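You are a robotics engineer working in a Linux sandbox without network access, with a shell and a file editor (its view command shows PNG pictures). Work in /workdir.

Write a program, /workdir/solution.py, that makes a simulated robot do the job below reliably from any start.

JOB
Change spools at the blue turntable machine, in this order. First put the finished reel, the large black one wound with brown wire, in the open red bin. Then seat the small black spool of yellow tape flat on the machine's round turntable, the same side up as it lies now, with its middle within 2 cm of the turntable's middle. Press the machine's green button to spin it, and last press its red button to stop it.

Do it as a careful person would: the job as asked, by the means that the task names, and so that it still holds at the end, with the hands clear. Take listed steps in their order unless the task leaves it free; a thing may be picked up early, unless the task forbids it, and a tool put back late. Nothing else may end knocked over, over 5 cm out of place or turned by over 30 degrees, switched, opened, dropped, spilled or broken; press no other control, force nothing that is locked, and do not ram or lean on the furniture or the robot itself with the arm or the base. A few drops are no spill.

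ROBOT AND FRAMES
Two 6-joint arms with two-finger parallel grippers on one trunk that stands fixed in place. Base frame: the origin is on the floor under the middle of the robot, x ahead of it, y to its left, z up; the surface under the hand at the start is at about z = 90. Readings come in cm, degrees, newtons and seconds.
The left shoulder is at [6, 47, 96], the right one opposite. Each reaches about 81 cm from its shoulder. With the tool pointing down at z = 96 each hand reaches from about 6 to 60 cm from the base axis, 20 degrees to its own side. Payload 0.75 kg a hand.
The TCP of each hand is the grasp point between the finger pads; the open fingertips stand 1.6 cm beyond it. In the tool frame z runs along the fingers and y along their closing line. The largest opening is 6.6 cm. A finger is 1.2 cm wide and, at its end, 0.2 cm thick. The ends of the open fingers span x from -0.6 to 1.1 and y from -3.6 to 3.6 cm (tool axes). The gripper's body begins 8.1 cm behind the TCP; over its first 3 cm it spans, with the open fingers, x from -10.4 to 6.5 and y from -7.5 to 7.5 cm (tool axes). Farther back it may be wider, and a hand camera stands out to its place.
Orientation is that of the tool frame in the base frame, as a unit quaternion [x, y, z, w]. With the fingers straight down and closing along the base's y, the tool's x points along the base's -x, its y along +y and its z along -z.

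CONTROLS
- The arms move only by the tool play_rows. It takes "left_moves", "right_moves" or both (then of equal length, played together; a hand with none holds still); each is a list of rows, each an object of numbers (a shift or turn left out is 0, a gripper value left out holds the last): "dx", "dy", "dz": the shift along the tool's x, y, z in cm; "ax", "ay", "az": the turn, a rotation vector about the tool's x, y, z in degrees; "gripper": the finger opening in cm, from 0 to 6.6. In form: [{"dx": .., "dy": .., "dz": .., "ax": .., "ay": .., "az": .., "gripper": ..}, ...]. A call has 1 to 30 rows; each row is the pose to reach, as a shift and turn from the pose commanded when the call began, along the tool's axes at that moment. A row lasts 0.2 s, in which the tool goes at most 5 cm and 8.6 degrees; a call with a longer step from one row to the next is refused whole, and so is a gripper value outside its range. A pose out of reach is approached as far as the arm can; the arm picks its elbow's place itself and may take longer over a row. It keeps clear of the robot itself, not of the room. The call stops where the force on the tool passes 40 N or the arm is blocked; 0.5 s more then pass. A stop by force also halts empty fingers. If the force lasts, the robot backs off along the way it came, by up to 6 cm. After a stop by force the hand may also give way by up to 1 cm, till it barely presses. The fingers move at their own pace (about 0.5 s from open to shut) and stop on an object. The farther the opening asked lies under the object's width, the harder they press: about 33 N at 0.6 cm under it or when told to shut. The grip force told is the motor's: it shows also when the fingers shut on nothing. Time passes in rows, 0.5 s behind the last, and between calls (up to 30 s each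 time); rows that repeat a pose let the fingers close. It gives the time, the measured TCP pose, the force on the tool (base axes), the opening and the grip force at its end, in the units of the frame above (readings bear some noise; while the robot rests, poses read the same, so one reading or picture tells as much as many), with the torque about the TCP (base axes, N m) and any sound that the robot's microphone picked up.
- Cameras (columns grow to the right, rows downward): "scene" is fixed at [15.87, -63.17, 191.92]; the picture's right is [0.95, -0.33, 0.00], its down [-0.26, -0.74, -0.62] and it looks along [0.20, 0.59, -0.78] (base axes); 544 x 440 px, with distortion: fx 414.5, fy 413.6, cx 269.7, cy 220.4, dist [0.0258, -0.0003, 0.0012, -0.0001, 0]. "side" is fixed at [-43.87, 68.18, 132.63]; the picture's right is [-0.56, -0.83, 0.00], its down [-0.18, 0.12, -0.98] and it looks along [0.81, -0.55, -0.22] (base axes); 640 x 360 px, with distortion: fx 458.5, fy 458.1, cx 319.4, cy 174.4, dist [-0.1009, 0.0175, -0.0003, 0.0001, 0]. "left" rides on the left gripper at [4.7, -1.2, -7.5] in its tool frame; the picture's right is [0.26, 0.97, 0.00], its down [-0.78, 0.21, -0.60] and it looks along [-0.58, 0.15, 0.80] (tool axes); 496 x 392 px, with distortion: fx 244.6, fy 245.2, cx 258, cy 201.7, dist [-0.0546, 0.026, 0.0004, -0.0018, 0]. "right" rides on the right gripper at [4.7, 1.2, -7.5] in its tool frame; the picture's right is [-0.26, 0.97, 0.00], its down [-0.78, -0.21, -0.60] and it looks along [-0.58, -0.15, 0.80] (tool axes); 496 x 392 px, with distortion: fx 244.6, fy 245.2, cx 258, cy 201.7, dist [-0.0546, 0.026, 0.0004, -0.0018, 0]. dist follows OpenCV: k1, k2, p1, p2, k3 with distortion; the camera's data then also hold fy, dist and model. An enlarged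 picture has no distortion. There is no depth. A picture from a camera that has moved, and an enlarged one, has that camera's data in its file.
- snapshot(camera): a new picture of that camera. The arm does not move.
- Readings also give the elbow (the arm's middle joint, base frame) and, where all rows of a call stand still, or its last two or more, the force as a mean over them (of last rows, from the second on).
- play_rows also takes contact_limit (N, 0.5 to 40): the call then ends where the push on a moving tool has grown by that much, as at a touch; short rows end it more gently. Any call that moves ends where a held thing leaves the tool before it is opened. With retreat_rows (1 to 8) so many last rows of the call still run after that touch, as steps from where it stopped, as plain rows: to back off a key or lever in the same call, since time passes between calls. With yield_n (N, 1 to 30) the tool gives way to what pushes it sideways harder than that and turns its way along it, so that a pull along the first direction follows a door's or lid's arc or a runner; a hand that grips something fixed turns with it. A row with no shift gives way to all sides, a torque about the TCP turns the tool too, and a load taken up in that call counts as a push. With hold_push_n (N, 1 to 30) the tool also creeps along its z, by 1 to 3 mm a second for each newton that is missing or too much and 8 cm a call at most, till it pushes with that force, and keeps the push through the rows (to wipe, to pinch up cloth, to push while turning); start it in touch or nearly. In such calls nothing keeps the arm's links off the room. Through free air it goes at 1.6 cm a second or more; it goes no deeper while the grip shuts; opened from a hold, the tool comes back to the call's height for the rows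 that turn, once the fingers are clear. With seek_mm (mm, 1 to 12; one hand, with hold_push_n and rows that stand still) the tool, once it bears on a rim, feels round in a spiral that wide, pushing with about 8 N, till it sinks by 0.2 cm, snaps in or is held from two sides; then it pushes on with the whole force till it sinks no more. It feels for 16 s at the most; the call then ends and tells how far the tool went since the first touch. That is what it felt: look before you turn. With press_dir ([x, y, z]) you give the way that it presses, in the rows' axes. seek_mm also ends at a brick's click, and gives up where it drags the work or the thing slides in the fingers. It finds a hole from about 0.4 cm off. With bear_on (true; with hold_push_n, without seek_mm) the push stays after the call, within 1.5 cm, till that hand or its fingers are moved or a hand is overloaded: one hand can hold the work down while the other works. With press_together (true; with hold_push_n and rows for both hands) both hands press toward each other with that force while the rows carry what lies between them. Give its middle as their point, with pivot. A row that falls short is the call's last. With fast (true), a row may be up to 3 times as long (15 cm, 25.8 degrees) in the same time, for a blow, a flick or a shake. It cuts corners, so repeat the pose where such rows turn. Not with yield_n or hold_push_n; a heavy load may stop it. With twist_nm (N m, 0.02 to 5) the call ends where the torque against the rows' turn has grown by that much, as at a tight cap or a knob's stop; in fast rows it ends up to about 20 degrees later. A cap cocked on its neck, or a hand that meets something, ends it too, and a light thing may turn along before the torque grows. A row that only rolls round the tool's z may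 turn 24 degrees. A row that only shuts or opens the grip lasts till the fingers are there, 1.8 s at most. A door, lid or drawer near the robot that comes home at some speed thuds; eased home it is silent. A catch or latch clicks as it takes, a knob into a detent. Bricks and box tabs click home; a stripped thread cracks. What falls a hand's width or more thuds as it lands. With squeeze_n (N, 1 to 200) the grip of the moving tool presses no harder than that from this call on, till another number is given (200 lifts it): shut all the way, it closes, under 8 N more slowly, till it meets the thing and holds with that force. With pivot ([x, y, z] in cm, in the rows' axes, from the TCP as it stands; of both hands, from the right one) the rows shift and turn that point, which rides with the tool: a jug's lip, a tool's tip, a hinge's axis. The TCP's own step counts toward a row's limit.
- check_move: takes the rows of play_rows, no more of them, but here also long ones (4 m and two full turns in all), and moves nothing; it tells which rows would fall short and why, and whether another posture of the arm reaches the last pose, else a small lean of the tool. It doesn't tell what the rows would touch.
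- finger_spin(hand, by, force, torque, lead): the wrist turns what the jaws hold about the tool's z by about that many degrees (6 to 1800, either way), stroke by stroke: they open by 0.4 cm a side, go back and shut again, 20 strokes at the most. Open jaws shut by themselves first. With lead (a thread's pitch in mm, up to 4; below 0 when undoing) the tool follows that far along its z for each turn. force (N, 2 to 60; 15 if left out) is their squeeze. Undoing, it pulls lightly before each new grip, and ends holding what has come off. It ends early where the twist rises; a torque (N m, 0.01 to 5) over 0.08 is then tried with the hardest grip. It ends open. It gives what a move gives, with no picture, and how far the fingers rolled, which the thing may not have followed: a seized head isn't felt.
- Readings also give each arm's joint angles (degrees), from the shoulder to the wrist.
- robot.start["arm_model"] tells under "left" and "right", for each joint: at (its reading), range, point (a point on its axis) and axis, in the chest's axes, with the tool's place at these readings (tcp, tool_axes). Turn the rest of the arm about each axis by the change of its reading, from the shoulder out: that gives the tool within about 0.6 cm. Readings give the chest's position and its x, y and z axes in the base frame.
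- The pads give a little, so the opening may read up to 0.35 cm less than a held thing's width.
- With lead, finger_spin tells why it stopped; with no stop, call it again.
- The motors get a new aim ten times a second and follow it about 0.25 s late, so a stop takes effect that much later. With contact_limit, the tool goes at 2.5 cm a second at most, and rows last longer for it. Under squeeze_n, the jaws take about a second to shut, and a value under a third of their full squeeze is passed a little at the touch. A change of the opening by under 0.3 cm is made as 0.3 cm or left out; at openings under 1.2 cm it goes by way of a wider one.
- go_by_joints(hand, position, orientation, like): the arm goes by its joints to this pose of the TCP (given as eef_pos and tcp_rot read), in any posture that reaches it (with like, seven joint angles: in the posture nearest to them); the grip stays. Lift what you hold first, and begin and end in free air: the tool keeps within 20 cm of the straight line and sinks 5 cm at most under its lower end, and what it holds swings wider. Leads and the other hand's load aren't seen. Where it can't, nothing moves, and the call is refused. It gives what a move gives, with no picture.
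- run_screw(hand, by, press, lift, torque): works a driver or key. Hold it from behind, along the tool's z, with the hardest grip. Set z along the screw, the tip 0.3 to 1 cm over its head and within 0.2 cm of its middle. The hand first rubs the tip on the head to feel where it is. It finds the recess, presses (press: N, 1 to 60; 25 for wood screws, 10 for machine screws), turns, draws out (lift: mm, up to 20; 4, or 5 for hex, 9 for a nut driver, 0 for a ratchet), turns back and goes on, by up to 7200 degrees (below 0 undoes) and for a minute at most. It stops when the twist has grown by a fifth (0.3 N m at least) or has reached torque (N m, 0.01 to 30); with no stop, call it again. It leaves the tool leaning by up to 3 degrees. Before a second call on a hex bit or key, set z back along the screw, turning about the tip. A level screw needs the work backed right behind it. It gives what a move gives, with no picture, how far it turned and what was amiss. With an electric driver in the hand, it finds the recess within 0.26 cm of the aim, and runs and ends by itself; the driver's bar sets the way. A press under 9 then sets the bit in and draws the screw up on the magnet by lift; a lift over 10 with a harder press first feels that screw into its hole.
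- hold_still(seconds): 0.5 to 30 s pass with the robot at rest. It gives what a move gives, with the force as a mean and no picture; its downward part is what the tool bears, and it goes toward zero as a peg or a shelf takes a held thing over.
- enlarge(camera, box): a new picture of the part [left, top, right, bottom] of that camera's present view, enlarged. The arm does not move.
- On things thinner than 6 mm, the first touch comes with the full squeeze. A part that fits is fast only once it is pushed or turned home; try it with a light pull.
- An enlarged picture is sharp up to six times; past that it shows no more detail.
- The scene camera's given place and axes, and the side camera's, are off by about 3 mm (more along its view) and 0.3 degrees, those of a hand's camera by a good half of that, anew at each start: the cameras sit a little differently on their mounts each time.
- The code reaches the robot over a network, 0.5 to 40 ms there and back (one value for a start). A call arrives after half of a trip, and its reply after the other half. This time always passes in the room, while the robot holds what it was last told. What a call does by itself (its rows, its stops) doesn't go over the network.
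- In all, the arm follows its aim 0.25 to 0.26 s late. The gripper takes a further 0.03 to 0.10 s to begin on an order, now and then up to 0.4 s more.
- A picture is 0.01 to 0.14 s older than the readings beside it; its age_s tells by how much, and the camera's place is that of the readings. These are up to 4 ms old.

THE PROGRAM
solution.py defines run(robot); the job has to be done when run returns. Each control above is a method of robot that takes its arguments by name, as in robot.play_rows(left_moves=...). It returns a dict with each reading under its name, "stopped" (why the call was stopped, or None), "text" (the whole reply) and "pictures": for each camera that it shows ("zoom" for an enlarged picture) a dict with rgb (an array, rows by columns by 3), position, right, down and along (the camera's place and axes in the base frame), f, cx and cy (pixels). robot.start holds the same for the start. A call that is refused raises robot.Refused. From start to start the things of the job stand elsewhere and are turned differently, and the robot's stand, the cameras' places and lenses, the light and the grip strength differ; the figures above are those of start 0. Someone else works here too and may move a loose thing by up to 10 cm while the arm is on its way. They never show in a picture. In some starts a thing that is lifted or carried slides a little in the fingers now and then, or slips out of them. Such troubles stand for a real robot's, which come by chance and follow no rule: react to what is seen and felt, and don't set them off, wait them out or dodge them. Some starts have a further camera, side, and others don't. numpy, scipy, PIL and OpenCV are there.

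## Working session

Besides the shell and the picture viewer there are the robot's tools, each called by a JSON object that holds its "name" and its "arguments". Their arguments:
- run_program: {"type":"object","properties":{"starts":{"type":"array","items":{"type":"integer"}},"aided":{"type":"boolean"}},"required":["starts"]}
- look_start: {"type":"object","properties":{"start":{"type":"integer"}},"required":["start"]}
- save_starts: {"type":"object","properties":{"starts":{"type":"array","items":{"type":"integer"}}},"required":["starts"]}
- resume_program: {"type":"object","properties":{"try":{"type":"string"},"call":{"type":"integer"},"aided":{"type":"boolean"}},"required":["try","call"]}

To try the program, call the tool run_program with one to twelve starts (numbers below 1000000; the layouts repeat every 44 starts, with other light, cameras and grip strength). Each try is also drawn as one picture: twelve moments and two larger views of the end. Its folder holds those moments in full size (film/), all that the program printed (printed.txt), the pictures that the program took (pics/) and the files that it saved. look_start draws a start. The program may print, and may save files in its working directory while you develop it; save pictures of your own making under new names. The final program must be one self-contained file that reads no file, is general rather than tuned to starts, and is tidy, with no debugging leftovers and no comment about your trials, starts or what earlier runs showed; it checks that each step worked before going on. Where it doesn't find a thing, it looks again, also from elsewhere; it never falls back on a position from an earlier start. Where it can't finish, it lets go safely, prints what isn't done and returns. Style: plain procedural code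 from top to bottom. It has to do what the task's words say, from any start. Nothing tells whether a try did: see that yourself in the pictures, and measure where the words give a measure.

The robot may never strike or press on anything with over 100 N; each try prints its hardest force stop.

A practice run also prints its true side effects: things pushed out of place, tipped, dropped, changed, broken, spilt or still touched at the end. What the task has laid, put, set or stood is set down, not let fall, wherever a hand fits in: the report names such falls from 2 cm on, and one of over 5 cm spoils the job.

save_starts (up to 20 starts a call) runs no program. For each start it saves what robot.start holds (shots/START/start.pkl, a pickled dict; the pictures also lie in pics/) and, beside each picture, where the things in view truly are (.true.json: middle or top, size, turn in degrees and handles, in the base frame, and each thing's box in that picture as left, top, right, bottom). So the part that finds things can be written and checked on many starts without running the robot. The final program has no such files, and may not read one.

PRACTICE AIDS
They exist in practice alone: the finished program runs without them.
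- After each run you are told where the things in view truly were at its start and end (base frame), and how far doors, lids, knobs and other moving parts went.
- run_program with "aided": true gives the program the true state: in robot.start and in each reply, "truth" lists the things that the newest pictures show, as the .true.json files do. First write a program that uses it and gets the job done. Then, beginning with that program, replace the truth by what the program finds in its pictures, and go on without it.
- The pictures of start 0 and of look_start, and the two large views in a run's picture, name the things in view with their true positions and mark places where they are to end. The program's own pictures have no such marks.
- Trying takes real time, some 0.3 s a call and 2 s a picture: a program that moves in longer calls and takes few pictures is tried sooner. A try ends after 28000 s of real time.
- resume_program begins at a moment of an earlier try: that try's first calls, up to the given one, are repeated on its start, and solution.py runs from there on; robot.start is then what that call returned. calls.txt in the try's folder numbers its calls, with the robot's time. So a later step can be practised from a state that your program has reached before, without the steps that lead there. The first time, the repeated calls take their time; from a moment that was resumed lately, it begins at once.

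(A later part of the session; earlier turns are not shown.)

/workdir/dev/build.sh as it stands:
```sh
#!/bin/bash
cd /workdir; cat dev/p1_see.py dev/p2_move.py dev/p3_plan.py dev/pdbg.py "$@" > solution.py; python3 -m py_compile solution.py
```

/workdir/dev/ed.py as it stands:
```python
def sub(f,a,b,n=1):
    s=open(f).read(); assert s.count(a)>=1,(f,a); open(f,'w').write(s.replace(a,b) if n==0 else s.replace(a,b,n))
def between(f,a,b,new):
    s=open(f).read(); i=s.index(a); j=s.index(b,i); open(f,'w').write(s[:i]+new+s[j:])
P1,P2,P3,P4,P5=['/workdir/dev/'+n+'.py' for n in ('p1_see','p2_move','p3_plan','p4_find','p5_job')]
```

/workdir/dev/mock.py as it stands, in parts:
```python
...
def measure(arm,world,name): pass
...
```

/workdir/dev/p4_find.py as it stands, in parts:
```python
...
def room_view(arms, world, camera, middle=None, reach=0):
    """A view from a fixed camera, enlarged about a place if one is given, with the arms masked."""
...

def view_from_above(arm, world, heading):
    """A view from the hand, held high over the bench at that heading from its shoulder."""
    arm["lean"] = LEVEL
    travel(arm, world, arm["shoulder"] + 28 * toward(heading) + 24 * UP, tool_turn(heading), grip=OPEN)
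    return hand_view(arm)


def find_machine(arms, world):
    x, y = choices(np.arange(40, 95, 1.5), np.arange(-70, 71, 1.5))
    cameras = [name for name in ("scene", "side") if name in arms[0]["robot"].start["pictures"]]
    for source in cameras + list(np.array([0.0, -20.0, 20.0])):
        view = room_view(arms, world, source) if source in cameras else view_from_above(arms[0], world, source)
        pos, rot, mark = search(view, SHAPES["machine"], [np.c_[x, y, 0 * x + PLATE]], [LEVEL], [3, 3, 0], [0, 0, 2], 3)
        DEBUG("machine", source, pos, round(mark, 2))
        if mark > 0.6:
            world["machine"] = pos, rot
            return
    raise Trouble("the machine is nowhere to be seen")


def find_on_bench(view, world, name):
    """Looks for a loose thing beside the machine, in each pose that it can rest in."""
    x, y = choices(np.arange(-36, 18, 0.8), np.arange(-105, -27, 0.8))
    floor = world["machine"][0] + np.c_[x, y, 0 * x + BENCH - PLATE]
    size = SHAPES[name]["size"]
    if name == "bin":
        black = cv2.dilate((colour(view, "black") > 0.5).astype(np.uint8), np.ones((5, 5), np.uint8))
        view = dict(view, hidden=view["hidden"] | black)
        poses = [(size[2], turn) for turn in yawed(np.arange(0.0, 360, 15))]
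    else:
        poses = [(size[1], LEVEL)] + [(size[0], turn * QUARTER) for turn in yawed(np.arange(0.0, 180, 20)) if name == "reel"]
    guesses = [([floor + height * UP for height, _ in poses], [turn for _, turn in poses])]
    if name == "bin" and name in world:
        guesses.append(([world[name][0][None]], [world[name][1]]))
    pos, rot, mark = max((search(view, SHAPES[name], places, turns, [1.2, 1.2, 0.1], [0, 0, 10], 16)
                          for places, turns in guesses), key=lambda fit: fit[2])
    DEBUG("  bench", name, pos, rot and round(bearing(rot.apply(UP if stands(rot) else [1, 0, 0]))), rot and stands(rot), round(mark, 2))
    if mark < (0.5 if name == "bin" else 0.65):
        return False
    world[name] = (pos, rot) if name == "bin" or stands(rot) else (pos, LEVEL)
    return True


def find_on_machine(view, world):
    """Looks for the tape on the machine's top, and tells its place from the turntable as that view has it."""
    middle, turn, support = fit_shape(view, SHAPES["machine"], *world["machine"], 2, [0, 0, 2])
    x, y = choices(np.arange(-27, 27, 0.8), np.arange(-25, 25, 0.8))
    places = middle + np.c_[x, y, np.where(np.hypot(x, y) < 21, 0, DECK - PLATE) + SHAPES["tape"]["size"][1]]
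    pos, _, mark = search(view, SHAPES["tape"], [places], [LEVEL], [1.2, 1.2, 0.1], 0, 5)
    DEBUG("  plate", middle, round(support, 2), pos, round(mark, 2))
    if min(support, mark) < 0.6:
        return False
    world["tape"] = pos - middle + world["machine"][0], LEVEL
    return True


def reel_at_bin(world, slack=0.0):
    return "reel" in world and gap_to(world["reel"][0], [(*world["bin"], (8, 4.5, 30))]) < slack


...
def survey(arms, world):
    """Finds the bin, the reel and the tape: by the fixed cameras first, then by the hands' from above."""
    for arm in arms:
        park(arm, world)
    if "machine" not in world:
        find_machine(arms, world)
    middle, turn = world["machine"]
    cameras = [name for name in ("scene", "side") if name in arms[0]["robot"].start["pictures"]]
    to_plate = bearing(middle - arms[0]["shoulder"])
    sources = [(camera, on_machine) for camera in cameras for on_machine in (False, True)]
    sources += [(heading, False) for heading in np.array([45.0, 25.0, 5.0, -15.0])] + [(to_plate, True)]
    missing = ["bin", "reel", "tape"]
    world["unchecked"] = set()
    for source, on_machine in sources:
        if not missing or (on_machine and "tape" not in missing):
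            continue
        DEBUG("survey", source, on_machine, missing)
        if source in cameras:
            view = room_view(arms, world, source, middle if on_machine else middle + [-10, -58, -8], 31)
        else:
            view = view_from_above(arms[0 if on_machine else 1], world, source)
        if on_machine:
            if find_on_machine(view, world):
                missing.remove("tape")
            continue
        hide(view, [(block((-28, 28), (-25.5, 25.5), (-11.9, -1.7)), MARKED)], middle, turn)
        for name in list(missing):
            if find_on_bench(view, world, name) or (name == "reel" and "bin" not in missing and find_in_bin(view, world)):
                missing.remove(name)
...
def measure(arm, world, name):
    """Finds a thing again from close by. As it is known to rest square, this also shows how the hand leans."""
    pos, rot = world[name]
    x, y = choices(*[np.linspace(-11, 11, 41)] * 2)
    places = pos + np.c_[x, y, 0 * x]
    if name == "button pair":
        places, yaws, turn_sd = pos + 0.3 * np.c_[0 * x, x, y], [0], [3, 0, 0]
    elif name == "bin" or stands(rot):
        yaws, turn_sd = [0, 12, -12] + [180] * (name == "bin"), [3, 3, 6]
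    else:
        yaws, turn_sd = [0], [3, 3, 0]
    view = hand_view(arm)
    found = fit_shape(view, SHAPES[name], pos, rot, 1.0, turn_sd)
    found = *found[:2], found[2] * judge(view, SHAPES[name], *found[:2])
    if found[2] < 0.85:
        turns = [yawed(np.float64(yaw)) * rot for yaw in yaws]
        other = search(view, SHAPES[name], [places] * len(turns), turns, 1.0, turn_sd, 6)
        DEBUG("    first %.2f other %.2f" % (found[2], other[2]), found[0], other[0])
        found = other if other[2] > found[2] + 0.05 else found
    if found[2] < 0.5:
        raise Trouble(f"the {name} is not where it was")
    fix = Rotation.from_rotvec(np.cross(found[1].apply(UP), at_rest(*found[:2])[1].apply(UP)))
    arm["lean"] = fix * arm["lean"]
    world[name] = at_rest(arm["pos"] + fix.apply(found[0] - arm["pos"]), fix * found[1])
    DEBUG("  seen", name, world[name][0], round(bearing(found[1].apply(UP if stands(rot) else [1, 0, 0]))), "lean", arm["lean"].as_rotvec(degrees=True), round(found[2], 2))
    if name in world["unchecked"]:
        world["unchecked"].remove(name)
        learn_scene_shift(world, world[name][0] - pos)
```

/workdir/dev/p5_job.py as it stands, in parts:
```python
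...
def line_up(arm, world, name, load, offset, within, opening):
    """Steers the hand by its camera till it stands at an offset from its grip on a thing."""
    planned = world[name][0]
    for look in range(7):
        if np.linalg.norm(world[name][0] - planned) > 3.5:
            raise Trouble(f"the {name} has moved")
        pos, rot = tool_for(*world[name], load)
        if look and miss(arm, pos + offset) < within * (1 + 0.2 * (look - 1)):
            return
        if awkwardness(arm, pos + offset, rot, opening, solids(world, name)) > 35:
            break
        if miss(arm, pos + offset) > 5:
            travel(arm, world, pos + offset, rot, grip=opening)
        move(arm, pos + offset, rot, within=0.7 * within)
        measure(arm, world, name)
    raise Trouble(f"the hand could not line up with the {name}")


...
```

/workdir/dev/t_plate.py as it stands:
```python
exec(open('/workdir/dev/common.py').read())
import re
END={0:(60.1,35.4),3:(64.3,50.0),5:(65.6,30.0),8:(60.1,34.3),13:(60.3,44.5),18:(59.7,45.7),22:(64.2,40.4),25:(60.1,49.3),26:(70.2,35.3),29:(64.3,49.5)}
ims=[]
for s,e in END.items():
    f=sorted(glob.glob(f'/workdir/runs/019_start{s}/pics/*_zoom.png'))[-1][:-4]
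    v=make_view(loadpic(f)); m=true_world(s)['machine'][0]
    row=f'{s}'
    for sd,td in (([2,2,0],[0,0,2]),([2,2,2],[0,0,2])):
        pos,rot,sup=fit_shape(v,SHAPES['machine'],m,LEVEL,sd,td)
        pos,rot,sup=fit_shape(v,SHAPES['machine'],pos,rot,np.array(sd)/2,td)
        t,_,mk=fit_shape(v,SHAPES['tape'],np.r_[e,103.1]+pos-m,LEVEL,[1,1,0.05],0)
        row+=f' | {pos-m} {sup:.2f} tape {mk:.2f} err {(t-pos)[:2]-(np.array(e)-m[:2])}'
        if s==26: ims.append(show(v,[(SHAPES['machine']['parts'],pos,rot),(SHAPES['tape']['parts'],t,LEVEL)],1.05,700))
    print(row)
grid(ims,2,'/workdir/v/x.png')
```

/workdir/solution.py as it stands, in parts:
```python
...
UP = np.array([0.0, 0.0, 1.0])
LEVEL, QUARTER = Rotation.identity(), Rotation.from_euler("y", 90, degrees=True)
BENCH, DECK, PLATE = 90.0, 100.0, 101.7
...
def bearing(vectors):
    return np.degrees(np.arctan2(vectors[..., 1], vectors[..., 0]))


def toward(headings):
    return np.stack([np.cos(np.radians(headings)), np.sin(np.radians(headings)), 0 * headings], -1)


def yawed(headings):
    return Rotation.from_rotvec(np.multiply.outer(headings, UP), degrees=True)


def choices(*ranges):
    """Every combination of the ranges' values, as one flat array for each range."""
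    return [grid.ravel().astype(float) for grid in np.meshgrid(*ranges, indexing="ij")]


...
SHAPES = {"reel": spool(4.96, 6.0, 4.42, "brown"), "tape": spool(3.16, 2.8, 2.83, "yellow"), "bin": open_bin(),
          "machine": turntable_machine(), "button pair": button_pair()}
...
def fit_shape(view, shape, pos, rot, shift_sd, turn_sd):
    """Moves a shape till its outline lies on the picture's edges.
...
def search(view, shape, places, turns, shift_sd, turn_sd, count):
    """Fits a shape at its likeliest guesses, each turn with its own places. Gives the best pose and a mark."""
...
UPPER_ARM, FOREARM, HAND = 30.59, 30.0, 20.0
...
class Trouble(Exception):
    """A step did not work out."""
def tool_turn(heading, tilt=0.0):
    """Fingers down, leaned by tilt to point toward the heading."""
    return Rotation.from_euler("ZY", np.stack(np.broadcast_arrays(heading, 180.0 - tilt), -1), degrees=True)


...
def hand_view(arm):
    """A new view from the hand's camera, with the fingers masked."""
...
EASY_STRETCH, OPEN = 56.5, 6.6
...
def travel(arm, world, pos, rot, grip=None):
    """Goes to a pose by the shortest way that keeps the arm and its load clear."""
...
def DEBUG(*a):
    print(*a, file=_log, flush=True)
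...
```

View /workdir/v/y.png

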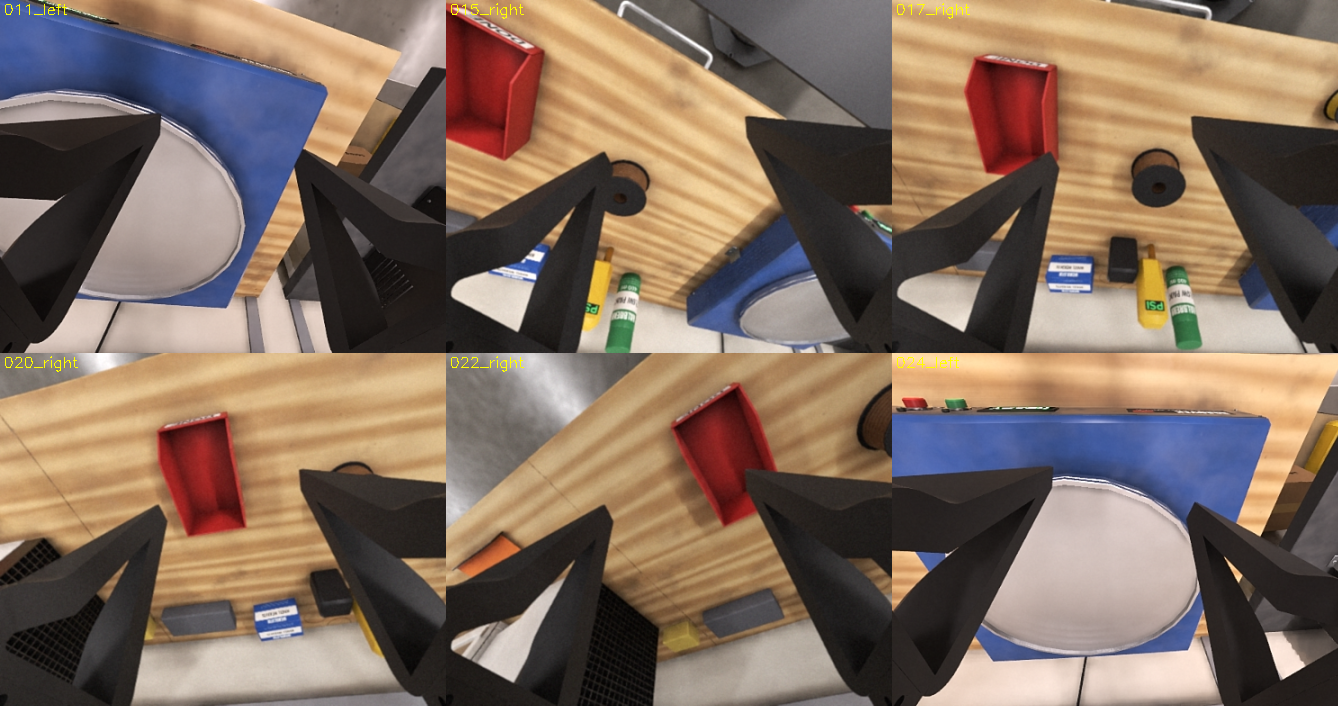

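```bash
cd /workdir && python3 - <<'EOF'
exec(open('/workdir/dev/ed.py').read())
between(P4,'def view_from_above','def find_on_bench','''def view_from_above(arm, world, heading, distance):
    """A view from the hand, held high at that heading and distance from its shoulder."""
    arm["lean"] = LEVEL
    place = arm["shoulder"] + distance * toward(heading) + (np.sqrt(55 ** 2 - distance ** 2) - HAND) * UP
    travel(arm, world, place, tool_turn(heading), grip=OPEN)
    return hand_view(arm)


def find_machine(arms, world, cameras):
    x, y = choices(np.arange(40, 95, 1.5), np.arange(-70, 71, 1.5))
    for source in cameras + [(-12, 25), (8, 25), (-32, 25)]:
        view = room_view(arms, world, source) if source in cameras else view_from_above(arms[0], world, *source)
        pos, rot, mark = search(view, SHAPES["machine"], [np.c_[x, y, 0 * x + PLATE]], [LEVEL], [3, 3, 0], [0, 0, 2], 3)
        DEBUG("machine", source, pos, round(mark, 2))
        if mark > 0.55:
            world["machine"] = pos, rot
            if source not in cameras:
                measure(arms[0], world, "machine")
            return
    raise Trouble("the machine is nowhere to be seen")


''')
between(P4,'def find_on_machine','def reel_at_bin','''def find_on_machine(view, world):
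    """Looks for the tape on the machine's top, and tells its place from the turntable as that view has it."""
    middle, turn, support = fit_shape(view, SHAPES["machine"], *world["machine"], 2.5, 2)
    x, y = choices(np.arange(-27, 27, 0.8), np.arange(-25, 25, 0.8))
    places = np.c_[x, y, np.where(np.hypot(x, y) < 21, 0, DECK - PLATE) + SHAPES["tape"]["size"][1]]
    pos, _, mark = search(view, SHAPES["tape"], [middle + turn.apply(places)], [turn], [1.2, 1.2, 0.1], 0, 5)
    DEBUG("  plate", middle, turn.as_rotvec(degrees=True), round(support, 2), pos, round(mark, 2))
    if min(support, mark) < 0.6:
        return False
    world["tape"] = world["machine"][0] + turn.inv().apply(pos - middle), LEVEL
    return True


''')
between(P4,'    if "machine" not in world:\n        find_machine','    missing = [','''    cameras = [name for name in ("scene", "side") if name in arms[0]["robot"].start["pictures"]]
    world["unchecked"] = set()
    if "machine" not in world:
        find_machine(arms, world, cameras)
    middle, turn = world["machine"]
    sources = [(camera, on_machine) for camera in cameras for on_machine in (False, True)]
    sources += [(spot, False) for spot in ((52, 38), (28, 40), (40, 24), (0, 24), (0, 40))]
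    sources += [((bearing(middle - arms[0]["shoulder"]), 33), True)]
''')
sub(P4,'''    missing = ["bin", "reel", "tape"]
    world["unchecked"] = set()
''','''    missing = ["bin", "reel", "tape"]
''')
sub(P4,'view_from_above(arms[0 if on_machine else 1], world, source)','view_from_above(arms[0 if on_machine else 1], world, *source)')
sub(P5,'planned) > 3.5:','planned) > 3.5 + 0.5 * world["setbacks"]:')
sub(P4,'yawed(np.float64(yaw))','yawed(yaw)')
EOF
sed -i 's/for sd,td in ((\[2,2,0\],\[0,0,2\]),(\[2,2,2\],\[0,0,2\])):/for sd,td in ((2.0,[0,0,2]),(2.5,2)):/; /np.array(sd)\/2/d; s/err {(t-pos)\[:2\]/err {rot.inv().apply(t-pos)[:2]/; s/np.r_\[e,103.1\]+pos-m,LEVEL/np.r_[e,103.1]+pos-m,rot/' dev/t_plate.py; python3 dev/t_plate.py
dev/build.sh dev/p4_find.py dev/p5_job.py && timeout 100 python3 dev/mock.py 10 && sed -i 's/cameras = \[name for name in ("scene", "side") if/cameras = [name for name in () if/' solution.py
```

```text
0 | [-0.67 -0.21  0.37] 0.97 tape 0.99 err [0.22 0.15] | [-0.45 -0.02  0.14] 0.96 tape 0.99 err [0.09 0.24]
3 | [-0.73 -0.24  0.32] 0.87 tape 0.99 err [ 0.15 -0.03] | [-1.54 -0.57  1.19] 0.92 tape 0.98 err [0.02 0.12]
5 | [-0.22  0.25 -0.05] 0.97 tape 0.99 err [ 0.13 -0.03] | [-0.18  0.25  0.  ] 0.98 tape 0.99 err [ 0.04 -0.01]
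8 | [-0.8  -0.23  0.46] 0.92 tape 1.00 err [0.03 0.12] | [-0.75 -0.03  0.31] 0.92 tape 1.00 err [-0.    0.15]
13 | [-0.09 -0.21 -0.05] 0.95 tape 0.99 err [ 0.18 -0.07] | [-0.62 -0.15  0.46] 0.97 tape 0.97 err [ 0.07 -0.07]
18 | [ 0.77 -0.61  0.38] 0.97 tape 0.00 err [-0. -0.] | [ 0.2  -0.35  0.48] 0.95 tape 0.00 err [-0.01 -0.01]
22 | [-0.67 -0.3   0.92] 0.98 tape 0.99 err [ 0.11 -0.01] | [-0.58 -0.24  1.2 ] 0.99 tape 1.00 err [-0.08  0.05]
25 | [ 0.39 -0.72 -0.54] 0.85 tape 1.00 err [0.13 0.22] | [ 0.31 -0.97 -0.34] 0.83 tape 1.00 err [0.09 0.16]
26 | [ 0.09 -0.8   1.33] 0.97 tape 1.00 err [0.1  0.03] | [ 0.3  -0.46  0.99] 0.98 tape 1.00 err [0.05 0.13]
29 | [-0.08 -0.66 -0.59] 0.96 tape 0.97 err [0.06 0.2 ] | [-0.17 -0.98 -0.28] 0.96 tape 0.97 err [0.1  0.13]
Done.
10 calls 73 secs 7.6
```

{"name": "run_program", "arguments": {"starts": [10,21,23], "aided": true}}

```text
start 10: the program ran to its end; ended at 376 s after 257 calls; force stops 0; side effects: none; picture: runs/022_start10/film.png
truly, at the start (base frame, cm): welding wire reel middle [30.5, -15.3, 93.0], turned -160.0 degrees; finished parts bin middle [39.5, -31.2, 93.7], turned -82.0 degrees; label tape middle [28.0, -2.8, 91.4], turned 161.0 degrees; wheel balancer table top top [60.0, 35.0, 101.7], turned -90.0 degrees; wheel balancer start button middle [31.2, 21.4, 95.0], slid to -0.0 (shut 0.0, open 0.4); wheel balancer stop button middle [31.2, 16.6, 95.0], slid to -0.0 (shut 0.0, open 0.4); wheel balancer table middle [60.0, 35.0, 101.1], turned to 0.0 degrees (shut 0.0, open 360.0); aero bench drawer middle [43.3, -30.0, 77.3], slid to 0.0 (shut 0.0, open 35.1)
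truly, at the end (base frame, cm): welding wire reel middle [40.0, -31.4, 95.4], turned -173.0 degrees; finished parts bin middle [39.5, -31.2, 93.7], turned -82.0 degrees; label tape middle [60.0, 34.8, 103.1], turned -134.0 degrees; wheel balancer table top top [60.0, 35.0, 101.7], turned -106.0 degrees; wheel balancer start button middle [31.2, 21.4, 95.0], slid to -0.0 (shut 0.0, open 0.4); wheel balancer stop button middle [31.2, 16.6, 95.0], slid to -0.0 (shut 0.0, open 0.4)
truly, parts that move: wheel balancer start button slides from 0 (shut) to 4 (open) mm: -0 at the start, -0 to 2.8 on the way, -0 at the end; wheel balancer stop button slides from 0 (shut) to 4 (open) mm: -0 at the start, -0 to 2.4 on the way, -0 at the end; wheel balancer table turns from 0 (shut) to 360 (open) degrees: 0 at the start, -1.2 to 1424.4 on the way, 1424.4 at the end; aero bench drawer slides from 0 (shut) to 351 (open) mm: 0 at the start, 0 to 0 on the way, 0 at the end
Setback: the tape is nowhere to be seen
Done.

start 21: the program ran to its end; ended at 402 s after 219 calls; force stops 0; side effects: none; picture: runs/022_start21/film.png
truly, at the start (base frame, cm): welding wire reel middle [50.6, -26.2, 93.0], turned -33.0 degrees; finished parts bin middle [42.1, -50.7, 93.7], turned -91.0 degrees; label tape middle [32.4, 2.9, 91.4], turned -118.0 degrees; wheel balancer table top top [60.0, 35.0, 101.7], turned -90.0 degrees; wheel balancer start button middle [31.2, 21.4, 95.0], slid to -0.0 (shut 0.0, open 0.4); wheel balancer stop button middle [31.2, 16.6, 95.0], slid to -0.0 (shut 0.0, open 0.4); wheel balancer table middle [60.0, 35.0, 101.1], turned to 0.0 degrees (shut 0.0, open 360.0); aero bench drawer middle [43.3, -30.0, 77.3], slid to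 0.0 (shut 0.0, open 35.1)
truly, at the end (base frame, cm): welding wire reel middle [38.9, -14.2, 94.9], turned 60.0 degrees; finished parts bin middle [42.1, -50.7, 93.7], turned -91.0 degrees; label tape middle [32.4, 2.9, 91.4], turned -118.0 degrees; wheel balancer table top top [60.0, 35.0, 101.7], turned -90.0 degrees; wheel balancer start button middle [31.2, 21.4, 95.0], slid to -0.0 (shut 0.0, open 0.4); wheel balancer stop button middle [31.2, 16.6, 95.0], slid to -0.0 (shut 0.0, open 0.4)
truly, parts that move: wheel balancer start button slides from 0 (shut) to 4 (open) mm: -0 at the start, -0 to -0 on the way, -0 at the end; wheel balancer stop button slides from 0 (shut) to 4 (open) mm: -0 at the start, -0 to -0 on the way, -0 at the end; wheel balancer table turns from 0 (shut) to 360 (open) degrees: 0 at the start, 0 to 0 on the way, 0 at the end; aero bench drawer slides from 0 (shut) to 351 (open) mm: 0 at the start, 0 to 0 on the way, 0 at the end
Setback: the tape is nowhere to be seen
Setback: the reel has moved
Setback: the tape is nowhere to be seen
Setback: the bin is not where it was
Setback: the tape is nowhere to be seen
Setback: the tape is nowhere to be seen
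Setback: the bin has moved
Setback: the tape is nowhere to be seen
Setback: the bin is not where it was
Setback: the tape is nowhere to be seen
Not done: put the reel in the bin, seat the tape on the turntable, spin and stop the turntable

start 23: the program ran to its end; ended at 360 s after 228 calls; force stops 0; side effects: none; picture: runs/022_start23/film.png
truly, at the start (base frame, cm): welding wire reel middle [52.1, -8.2, 93.0], turned -106.0 degrees; finished parts bin middle [39.6, -25.9, 93.7], turned -98.0 degrees; label tape middle [40.3, 5.2, 91.4], turned -146.0 degrees; wheel balancer table top top [60.0, 40.0, 101.7], turned -90.0 degrees; wheel balancer start button middle [31.2, 26.4, 95.0], slid to -0.0 (shut 0.0, open 0.4); wheel balancer stop button middle [31.2, 21.6, 95.0], slid to -0.0 (shut 0.0, open 0.4); wheel balancer table middle [60.0, 40.0, 101.1], turned to 0.0 degrees (shut 0.0, open 360.0)
truly, at the end (base frame, cm): welding wire reel middle [39.6, -25.5, 95.4], turned 171.0 degrees; finished parts bin middle [39.6, -25.9, 93.7], turned -98.0 degrees; label tape middle [61.0, 41.0, 103.1], turned 91.0 degrees; wheel balancer table top top [60.0, 40.0, 101.7], turned 168.0 degrees; wheel balancer start button middle [31.2, 26.4, 95.0], slid to -0.0 (shut 0.0, open 0.4); wheel balancer stop button middle [31.2, 21.6, 95.0], slid to -0.0 (shut 0.0, open 0.4)
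truly, parts that move: wheel balancer start button slides from 0 (shut) to 4 (open) mm: -0 at the start, -0 to 4 on the way, -0 at the end; wheel balancer stop button slides from 0 (shut) to 4 (open) mm: -0 at the start, -0 to 3.9 on the way, -0 at the end; wheel balancer table turns from 0 (shut) to 360 (open) degrees: 0 at the start, -1.6 to 1338.4 on the way, 1338.4 at the end; aero bench drawer slides from 0 (shut) to 351 (open) mm: 0 at the start, 0 to 0 on the way, 0 at the end
Setback: the reel slipped out of the fingers
Done.
```

```bash
cd /workdir && cat dev/build.sh && wc -l dev/p*.py && cat runs/022_start21/log.txt | head -150
```

```text
#!/bin/bash
cd /workdir; cat dev/p1_see.py dev/p2_move.py dev/p3_plan.py dev/pdbg.py "$@" > solution.py; python3 -m py_compile solution.py
  307 dev/p1_see.py
  205 dev/p2_move.py
  119 dev/p3_plan.py
  193 dev/p4_find.py
   49 dev/p4_stub.py
  386 dev/p5_job.py
   23 dev/pdbg.py
   14 dev/plans.py
 1296 total
mount left [-0.1   0.02  0.24] 0.99
mount right [-0.12 -0.16 -0.03] 0.98
  travel left [  8.94  63.73 107.01] h 90.0 25.0 7.0 6.0 short 0.0 gap 7.0 [ 80. -25. 109.   0.  96.   0.]
  travel right [  8.94 -63.75 107.01] h 90.0 0.0 0.0 0.0 short 0.0 gap 7.1 [-80. -25. 109.  -0.  96.  -0.]
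  travel left [ 30.44  41.79 125.  ] h 108.0 7.0 0.0 -6.0 short 0.0 gap 7.0 [-12.   2.  50.  -0. 128.   0.]
machine (-12, 25) [ 60.92  33.72 101.7 ] 0.63
  seen machine [ 59.81  34.64 102.37] 1 lean [2.97 1.32 0.  ] 0.99
survey (52, 38) False ['bin', 'reel', 'tape']
  travel right [ 29.39 -17.07 115.77] h 108.0 7.0 25.0 6.0 short 0.0 gap 7.0 [ 52.  19.  50.  -0. 111.   0.]
  bench bin None None None 0.0
  bench reel [ 50.23 -25.3   93.56] -3 False 0.97
  bench tape [31.2   2.26 92.05] 2 False 0.28
survey (28, 40) False ['bin', 'tape']
  travel right [ 41.31 -28.23 113.76] h 90.0 0.0 0.0 -6.0 short 0.0 gap 7.2 [ 28.  22.  50.  -0. 108.  -0.]
  bench bin [ 45.64 -53.61  94.36] 91 False 0.64
  bench tape [ 71.34 -28.79  92.07] 2 False 0.23
survey (40, 24) False ['tape']
  travel right [ 24.38 -31.58 125.5 ] h 90.0 0.0 0.0 0.0 short 0.0 gap 7.2 [ 40.   1.  50.  -0. 129.   0.]
  bench tape [ 52.91 -26.92  92.07] -1 False 0.18
survey (0, 24) False ['tape']
  travel right [ 29.99 -47.01 125.5 ] h 90.0 0.0 0.0 0.0 short 0.0 gap 7.6 [  0.   1.  50.   0. 129.   0.]
  bench tape [ 48.95 -23.47  92.07] 1 False 0.34
survey (0, 40) False ['tape']
  travel right [ 45.99 -47.01 113.76] h 90.0 0.0 0.0 0.0 short 0.0 gap 7.2 [  0.  22.  50.   0. 108.   0.]
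  bench tape [ 50.46 -24.92  92.08] -1 False 0.19
survey (np.float64(-12.927258590760935), 33) True ['tape']
  travel left [ 38.15  39.61 120.01] h 90.0 0.0 0.0 0.0 short 0.0 gap 7.5 [-13.  12.  50.   0. 118.   0.]
  plate [ 60.36  34.08 102.86] [-3.77 -1.69  0.79] 0.99 None 0.0
WORLD {'machine': array([ 59.81,  34.64, 102.37]), 'reel': array([ 50.23, -25.3 ,  93.56]), 'bin': array([ 45.64, -53.61,  94.36])} [0. 0. 0.]
ERROR {'machine': array([-0.19, -0.36]), 'reel': array([-0.37,  0.9 ]), 'bin': array([ 3.54, -2.91])}
  travel left [  8.94  63.73 107.01] h 90.0 7.0 0.0 6.0 short 0.0 gap 7.1 [ 80. -25. 109.   0.  96.   0.]
  travel right [  8.94 -63.75 107.01] h 90.0 15.0 0.0 -6.0 short 0.0 gap 7.0 [-80. -25. 109.  -0.  96.  -0.]
TROUBLE the tape is nowhere to be seen
survey (52, 38) False ['bin', 'reel', 'tape']
  travel right [ 29.39 -17.07 115.77] h 90.0 0.0 25.0 0.0 short 0.0 gap 6.9 [ 52.  19.  50.  -0. 111.   0.]
  bench bin None None None 0.0
  bench reel [ 50.18 -25.26  93.56] 2 False 0.99
  bench tape [31.14  2.37 92.04] 1 False 0.75
survey (28, 40) False ['bin']
  travel right [ 41.31 -28.23 113.76] h 90.0 0.0 0.0 -6.0 short 0.0 gap 7.2 [ 28.  22.  50.  -0. 108.  -0.]
  bench bin [ 45.56 -53.59  94.4 ] 91 False 0.71
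WORLD {'machine': array([ 59.81,  34.64, 102.37]), 'reel': array([ 50.18, -25.26,  93.56]), 'bin': array([ 45.56, -53.59,  94.4 ]), 'tape': array([31.14,  2.37, 92.04])} [0. 0. 0.]
ERROR {'machine': array([-0.19, -0.36]), 'reel': array([-0.42,  0.94]), 'tape': array([-1.26, -0.53]), 'bin': array([ 3.46, -2.89])}
  travel right [  8.94 -63.75 107.01] h 90.0 15.0 0.0 -6.0 short 0.0 gap 7.1 [-80. -25. 109.  -0.  96.  -0.]
wall grip right 0.0 1.1901345235900682 [ 0.27 -2.9   3.2 ]
  travel right [ 47.31 -25.75 103.16] h 104.0 7.0 25.0 6.0 short 0.0 gap 4.9 [ 27.  33.  55.   0.  93. -78.]
  move right [ 47.31 -25.75 103.16] err [ 0.19 -0.03  0.09] [ 0.  -0.2 -0.5] [3.4, 2.1, 4.5] 53.8
  seen reel [ 50.6  -26.16  92.91] 0 lean [-0.03 -0.13  0.  ] 1.0
  move right [ 47.73 -26.65  98.51] err [ 0.21 -0.02  0.4 ] [ 0.2 -0.4  0.2] [2.7, 2.7, 5.6] 51.6
  move right [ 47.73 -26.65  98.51] err [ 0.1  -0.03  0.03] [ 0.2 -0.3 -0. ] [3.8, 1.5, 5.6] 51.6
    first 0.00 other 0.80 [ 50.6  -26.16  92.91] [ 60.2  -27.69  92.86]
  seen reel [ 60.21 -27.67  92.89] 0 lean [ 0.13 -0.29 -0.  ] 0.8
TROUBLE the reel has moved
  travel right [  8.94 -63.75 107.01] h 104.0 25.0 0.0 -6.0 short 0.0 gap 3.8 [-80. -25. 109.  -0.  96.  -0.]
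survey (52, 38) False ['bin', 'reel', 'tape']
  travel right [ 29.39 -17.07 115.77] h 108.0 7.0 25.0 6.0 short 0.0 gap 7.0 [ 52.  19.  50.  -0. 111.   0.]
  bench bin None None None 0.0
  bench reel [ 59.39 -26.69  93.61] -1 False 0.94
  bench tape [ 61.45 -29.05  92.07] -1 False 0.27
survey (28, 40) False ['bin', 'tape']
  travel right [ 41.31 -28.23 113.76] h 90.0 0.0 0.0 -6.0 short 0.0 gap 7.2 [ 28.  22.  50.  -0. 108.  -0.]
  bench bin [ 45.61 -53.62  94.38] 91 False 0.65
  bench tape [ 62.51 -29.59  92.07] 0 False 0.17
survey (40, 24) False ['tape']
  travel right [ 24.38 -31.58 125.5 ] h 90.0 0.0 0.0 0.0 short 0.0 gap 7.2 [ 40.   1.  50.  -0. 129.   0.]
  bench tape [ 63.25 -25.    92.08] -3 False 0.19
survey (0, 24) False ['tape']
  travel right [ 29.99 -47.01 125.5 ] h 90.0 0.0 0.0 0.0 short 0.0 gap 7.6 [  0.   1.  50.   0. 129.   0.]
  bench tape None None None 0.0
survey (0, 40) False ['tape']
  travel right [ 45.99 -47.01 113.76] h 90.0 0.0 0.0 0.0 short 0.0 gap 7.2 [  0.  22.  50.   0. 108.   0.]
  bench tape [ 58.47 -26.12  92.07] 3 False 0.31
survey (np.float64(-12.927258590760935), 33) True ['tape']
  travel left [ 38.15  39.61 120.01] h 90.0 7.0 7.0 -6.0 short 0.0 gap 7.0 [-13.  12.  50.   0. 118.   0.]
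  plate [ 60.24  33.91 102.6 ] [-3.87 -1.31  0.86] 0.99 None 0.0
WORLD {'machine': array([ 59.81,  34.64, 102.37]), 'reel': array([ 59.39, -26.69,  93.61]), 'bin': array([ 45.61, -53.62,  94.38]), 'tape': array([31.14,  2.37, 92.04])} [0. 0. 0.]
ERROR {'machine': array([-0.19, -0.36]), 'reel': array([-0.81,  1.41]), 'tape': array([-1.26, -0.53]), 'bin': array([ 3.51, -2.92])}
  travel left [  8.94  63.73 107.01] h 90.0 7.0 0.0 6.0 short 0.0 gap 7.1 [ 80. -25. 109.   0.  96.   0.]
  travel right [  8.94 -63.75 107.01] h 90.0 15.0 0.0 -6.0 short 0.0 gap 7.0 [-80. -25. 109.  -0.  96.  -0.]
TROUBLE the tape is nowhere to be seen
survey (52, 38) False ['bin', 'reel', 'tape']
  travel right [ 29.39 -17.07 115.77] h 90.0 0.0 25.0 0.0 short 0.0 gap 6.9 [ 52.  19.  50.  -0. 111.   0.]
  bench bin None None None 0.0
  bench reel [ 59.33 -26.6   93.61] 0 False 0.98
  bench tape [31.14  2.34 92.04] 3 False 0.67
survey (28, 40) False ['bin']
  travel right [ 41.31 -28.23 113.76] h 90.0 0.0 0.0 -6.0 short 0.0 gap 7.2 [ 28.  22.  50.  -0. 108.  -0.]
  bench bin [ 45.56 -53.58  94.38] 91 False 0.7
WORLD {'machine': array([ 59.81,  34.64, 102.37]), 'reel': array([ 59.33, -26.6 ,  93.61]), 'bin': array([ 45.56, -53.58,  94.38]), 'tape': array([31.14,  2.34, 92.04])} [0. 0. 0.]
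ERROR {'machine': array([-0.19, -0.36]), 'reel': array([-0.87,  1.5 ]), 'tape': array([-1.26, -0.56]), 'bin': array([ 3.46, -2.88])}
  travel right [  8.94 -63.75 107.01] h 90.0 15.0 0.0 -6.0 short 0.0 gap 7.1 [-80. -25. 109.  -0.  96.  -0.]
wall grip right 35.0 2.615639780272052 [ 2.06 -2.9   2.96]
  travel right [ 54.68 -27.15 102.45] h 104.0 7.0 15.0 6.0 short 0.0 gap 4.2 [ 16.  24.  75.  21.  51. -38.]
  move right [ 54.68 -27.15 102.45] err [-0.09  0.06 -0.07] [-0.1  0.4  0.3] [-14.2, -4.2, -3.5] 48.0
  seen reel [ 60.34 -27.87  92.95] 0 lean [0.91 0.31 0.  ] 0.88
  move right [ 57.31 -26.8   98.51] err [ 0.04 -0.38  0.01] [-0.2  0.1 -0.1] [-15.6, -3.9, -0.8] 48.7
  move right [ 57.31 -26.8   98.51] err [0.19 0.06 0.11] [ 0.1 -0.6  0. ] [-3.1, -1.6, 4.2] 48.7
  move right [ 57.31 -26.8   98.51] err [-0.17  0.07 -0.09] [-0.   0.4  0.5] [-8.5, -3.2, -0.2] 48.7
  seen reel [ 60.29 -27.98  92.95] 0 lean [0.88 0.12 0.  ] 0.95
  move right [ 58.23 -25.94  96.55] err [ 0.01 -0.04  0.02] [-0.2 -0.1 -0.1] [-13.6, -4.8, 1.2] 49.0
  grip 0 4.0 32.2 [ 58.4  -25.93  96.75]
  move right [ 58.4  -25.93  98.75] err [-0.19 -0.24 -0.94] [-0.5  1.4  0.2] [1.0, -0.1, -11.4] 50.0
  load [ 1.65 -2.87  3.58] [-0.49 -0.06 -0.87] 0.88 [0. 0. 0.]
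tipping [4.9 3.4 0.1 1. ] [ 38.81 -13.36  90.67] 150.0 30.0 0.0 50.9
  travel right [ 35.71 -13.69  99.91] h 104.0 7.0 0.0 6.0 short 0.0 gap 0.3 [ 40.  16.  90.  24.  55. -62.]
  load [ 1.66 -2.82  3.66] [-0.49 -0.06 -0.87] 0.87 [0. 0. 0.]
  move right [ 41.61 -15.37 101.14] err [0.05 0.03 0.05] [0.3 0.2 0.1] [1.3, 1.4, 2.7] 48.5
  lower 1.25 -0.08 [3.0, 0.3, 3.2] [ 41.81 -15.3  100.56]
  lower 1.60 -0.07 [2.4, -0.2, 2.8] [ 41.76 -15.37 100.22]
  lower 1.95 -0.08 [2.3, -0.4, 2.9] [ 41.59 -15.43  99.86]
  lower 2.30 0.03 [-9.4, -3.2, 0.2] [ 41.62 -15.41  99.62]
  lower 2.65 -0.09 [-15.5, -4.6, -0.5] [ 41.7  -15.37  99.15]
  lower 3.00 0.03 [3.8, -1.1, 5.8] [ 41.56 -15.38  98.92]
  lower 3.35 0.35 [1.0, -2.9, 6.9] [ 41.59 -15.35  98.89]
  lower 3.70 0.69 [-4.2, -4.3, 10.0] [ 41.6  -15.35  98.88]
  move right [ 41.86 -15.78  98.88] err [-0.08 -0.12 -0.12] [-0.3 -0.7  0.3] [-15.0, -2.5, 1.5] 48.3
  move right [ 42.21 -16.39  98.68] err [-0.05  0.01  0.03] [-0.1 -0.3  0.4] [-15.3, -3.4, 2.2] 48.4
  move right [ 42.61 -17.08  98.58] err [ 0.04 -0.06  0.05] [ 0.2  0.2 -0. ] [-16.2, -3.2, 2.5] 48.6
  move right [ 43.86 -19.24  98.88] err [-0.04  0.01 -0.03] [-0.2  0.  -0.1] [-17.1, -2.2, 0.8] 49.3
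binning 180.0 0.0 0.0 0.0 3.2 [  4.14   2.55   3.18   5.29   5.77  99.76 328.97 613.85]
  travel right [ 45.44 -47.93 109.88] h 90.0 0.0 0.0 0.0 short 0.0 gap 2.6 [-1. 19. 62. -1. 99. 88.]
  move right [ 45.44 -47.93 109.88] err [ 0.02 -0.05  0.12] [-0.2 -0.4 -0.1] [-9.3, -1.3, -5.1] 52.0
    first 0.43 other 0.60 [ 45.09 -53.53  94.81] [ 45.3  -49.92  93.41]
  seen bin [ 45.24 -50.11  93.43] 91 lean [ 0.2   0.32 -0.  ] 0.6
  move right [ 45.12 -44.47 108.93] err [-0.07  0.17  0.05] [0.4 0.2 0.2] [17.9, 1.4, 8.1] 51.2
    first 0.39 other 0.40 [ 45.39 -50.5   93.73] [ 45.43 -50.82  93.34]
TROUBLE the bin is not where it was
  travel right [  8.94 -63.75 107.01] h 90.0 15.0 0.0 -6.0 short 0.0 gap 7.1 [-80. -25. 109.  -0.  96.  -0.]
survey (52, 38) False ['bin', 'reel', 'tape']
  travel right [ 29.39 -17.07 115.77] h 108.0 7.0 25.0 6.0 short 0.0 gap 7.0 [ 52.  19.  50.  -0. 111.   0.]
  bench bin None None None 0.0
  bench reel [ 38.46 -13.95  95.53] 150 True 0.87
  bench tape [31.2   2.33 92.06] -3 False 0.16
survey (28, 40) False ['bin', 'tape']
  travel right [ 41.31 -28.23 113.76] h 90.0 0.0 0.0 -6.0 short 0.0 gap 7.2 [ 28.  22.  50.  -0. 108.  -0.]
  bench bin [ 45.61 -53.63  94.37] 91 False 0.63
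  bench tape [ 71.32 -28.37  92.08] 1 False 0.21
survey (40, 24) False ['tape']
  travel right [ 24.38 -31.58 125.5 ] h 90.0 0.0 0.0 0.0 short 0.0 gap 7.2 [ 40.   1.  50.  -0. 129.   0.]
  bench tape [ 70.73 -28.22  92.09] -2 False 0.26
survey (0, 24) False ['tape']
  travel right [ 29.99 -47.01 125.5 ] h 90.0 0.0 0.0 0.0 short 0.0 gap 7.6 [  0.   1.  50.   0. 129.   0.]
  bench tape None None None 0.0
survey (0, 40) False ['tape']
  travel right [ 45.99 -47.01 113.76] h 90.0 0.0 0.0 0.0 short 0.0 gap 7.2 [  0.  22.  50.   0. 108.   0.]
  bench tape [ 76.28 -67.9   92.07] 0 False 0.12
survey (np.float64(-12.927258590760935), 33) True ['tape']
  travel left [ 38.15  39.61 120.01] h 108.0 7.0 7.0 -6.0 short 0.0 gap 7.0 [-13.  12.  50.   0. 118.   0.]
  plate [ 60.2   33.9  102.62] [-3.84 -1.31  0.88] 0.99 None 0.0
WORLD {'machine': array([ 59.81,  34.64, 102.37]), 'reel': array([ 38.46, -13.95,  95.53]), 'bin': array([ 45.61, -53.63,  94.37]), 'tape': array([31.14,  2.34, 92.04])} [0. 0. 0.]
```

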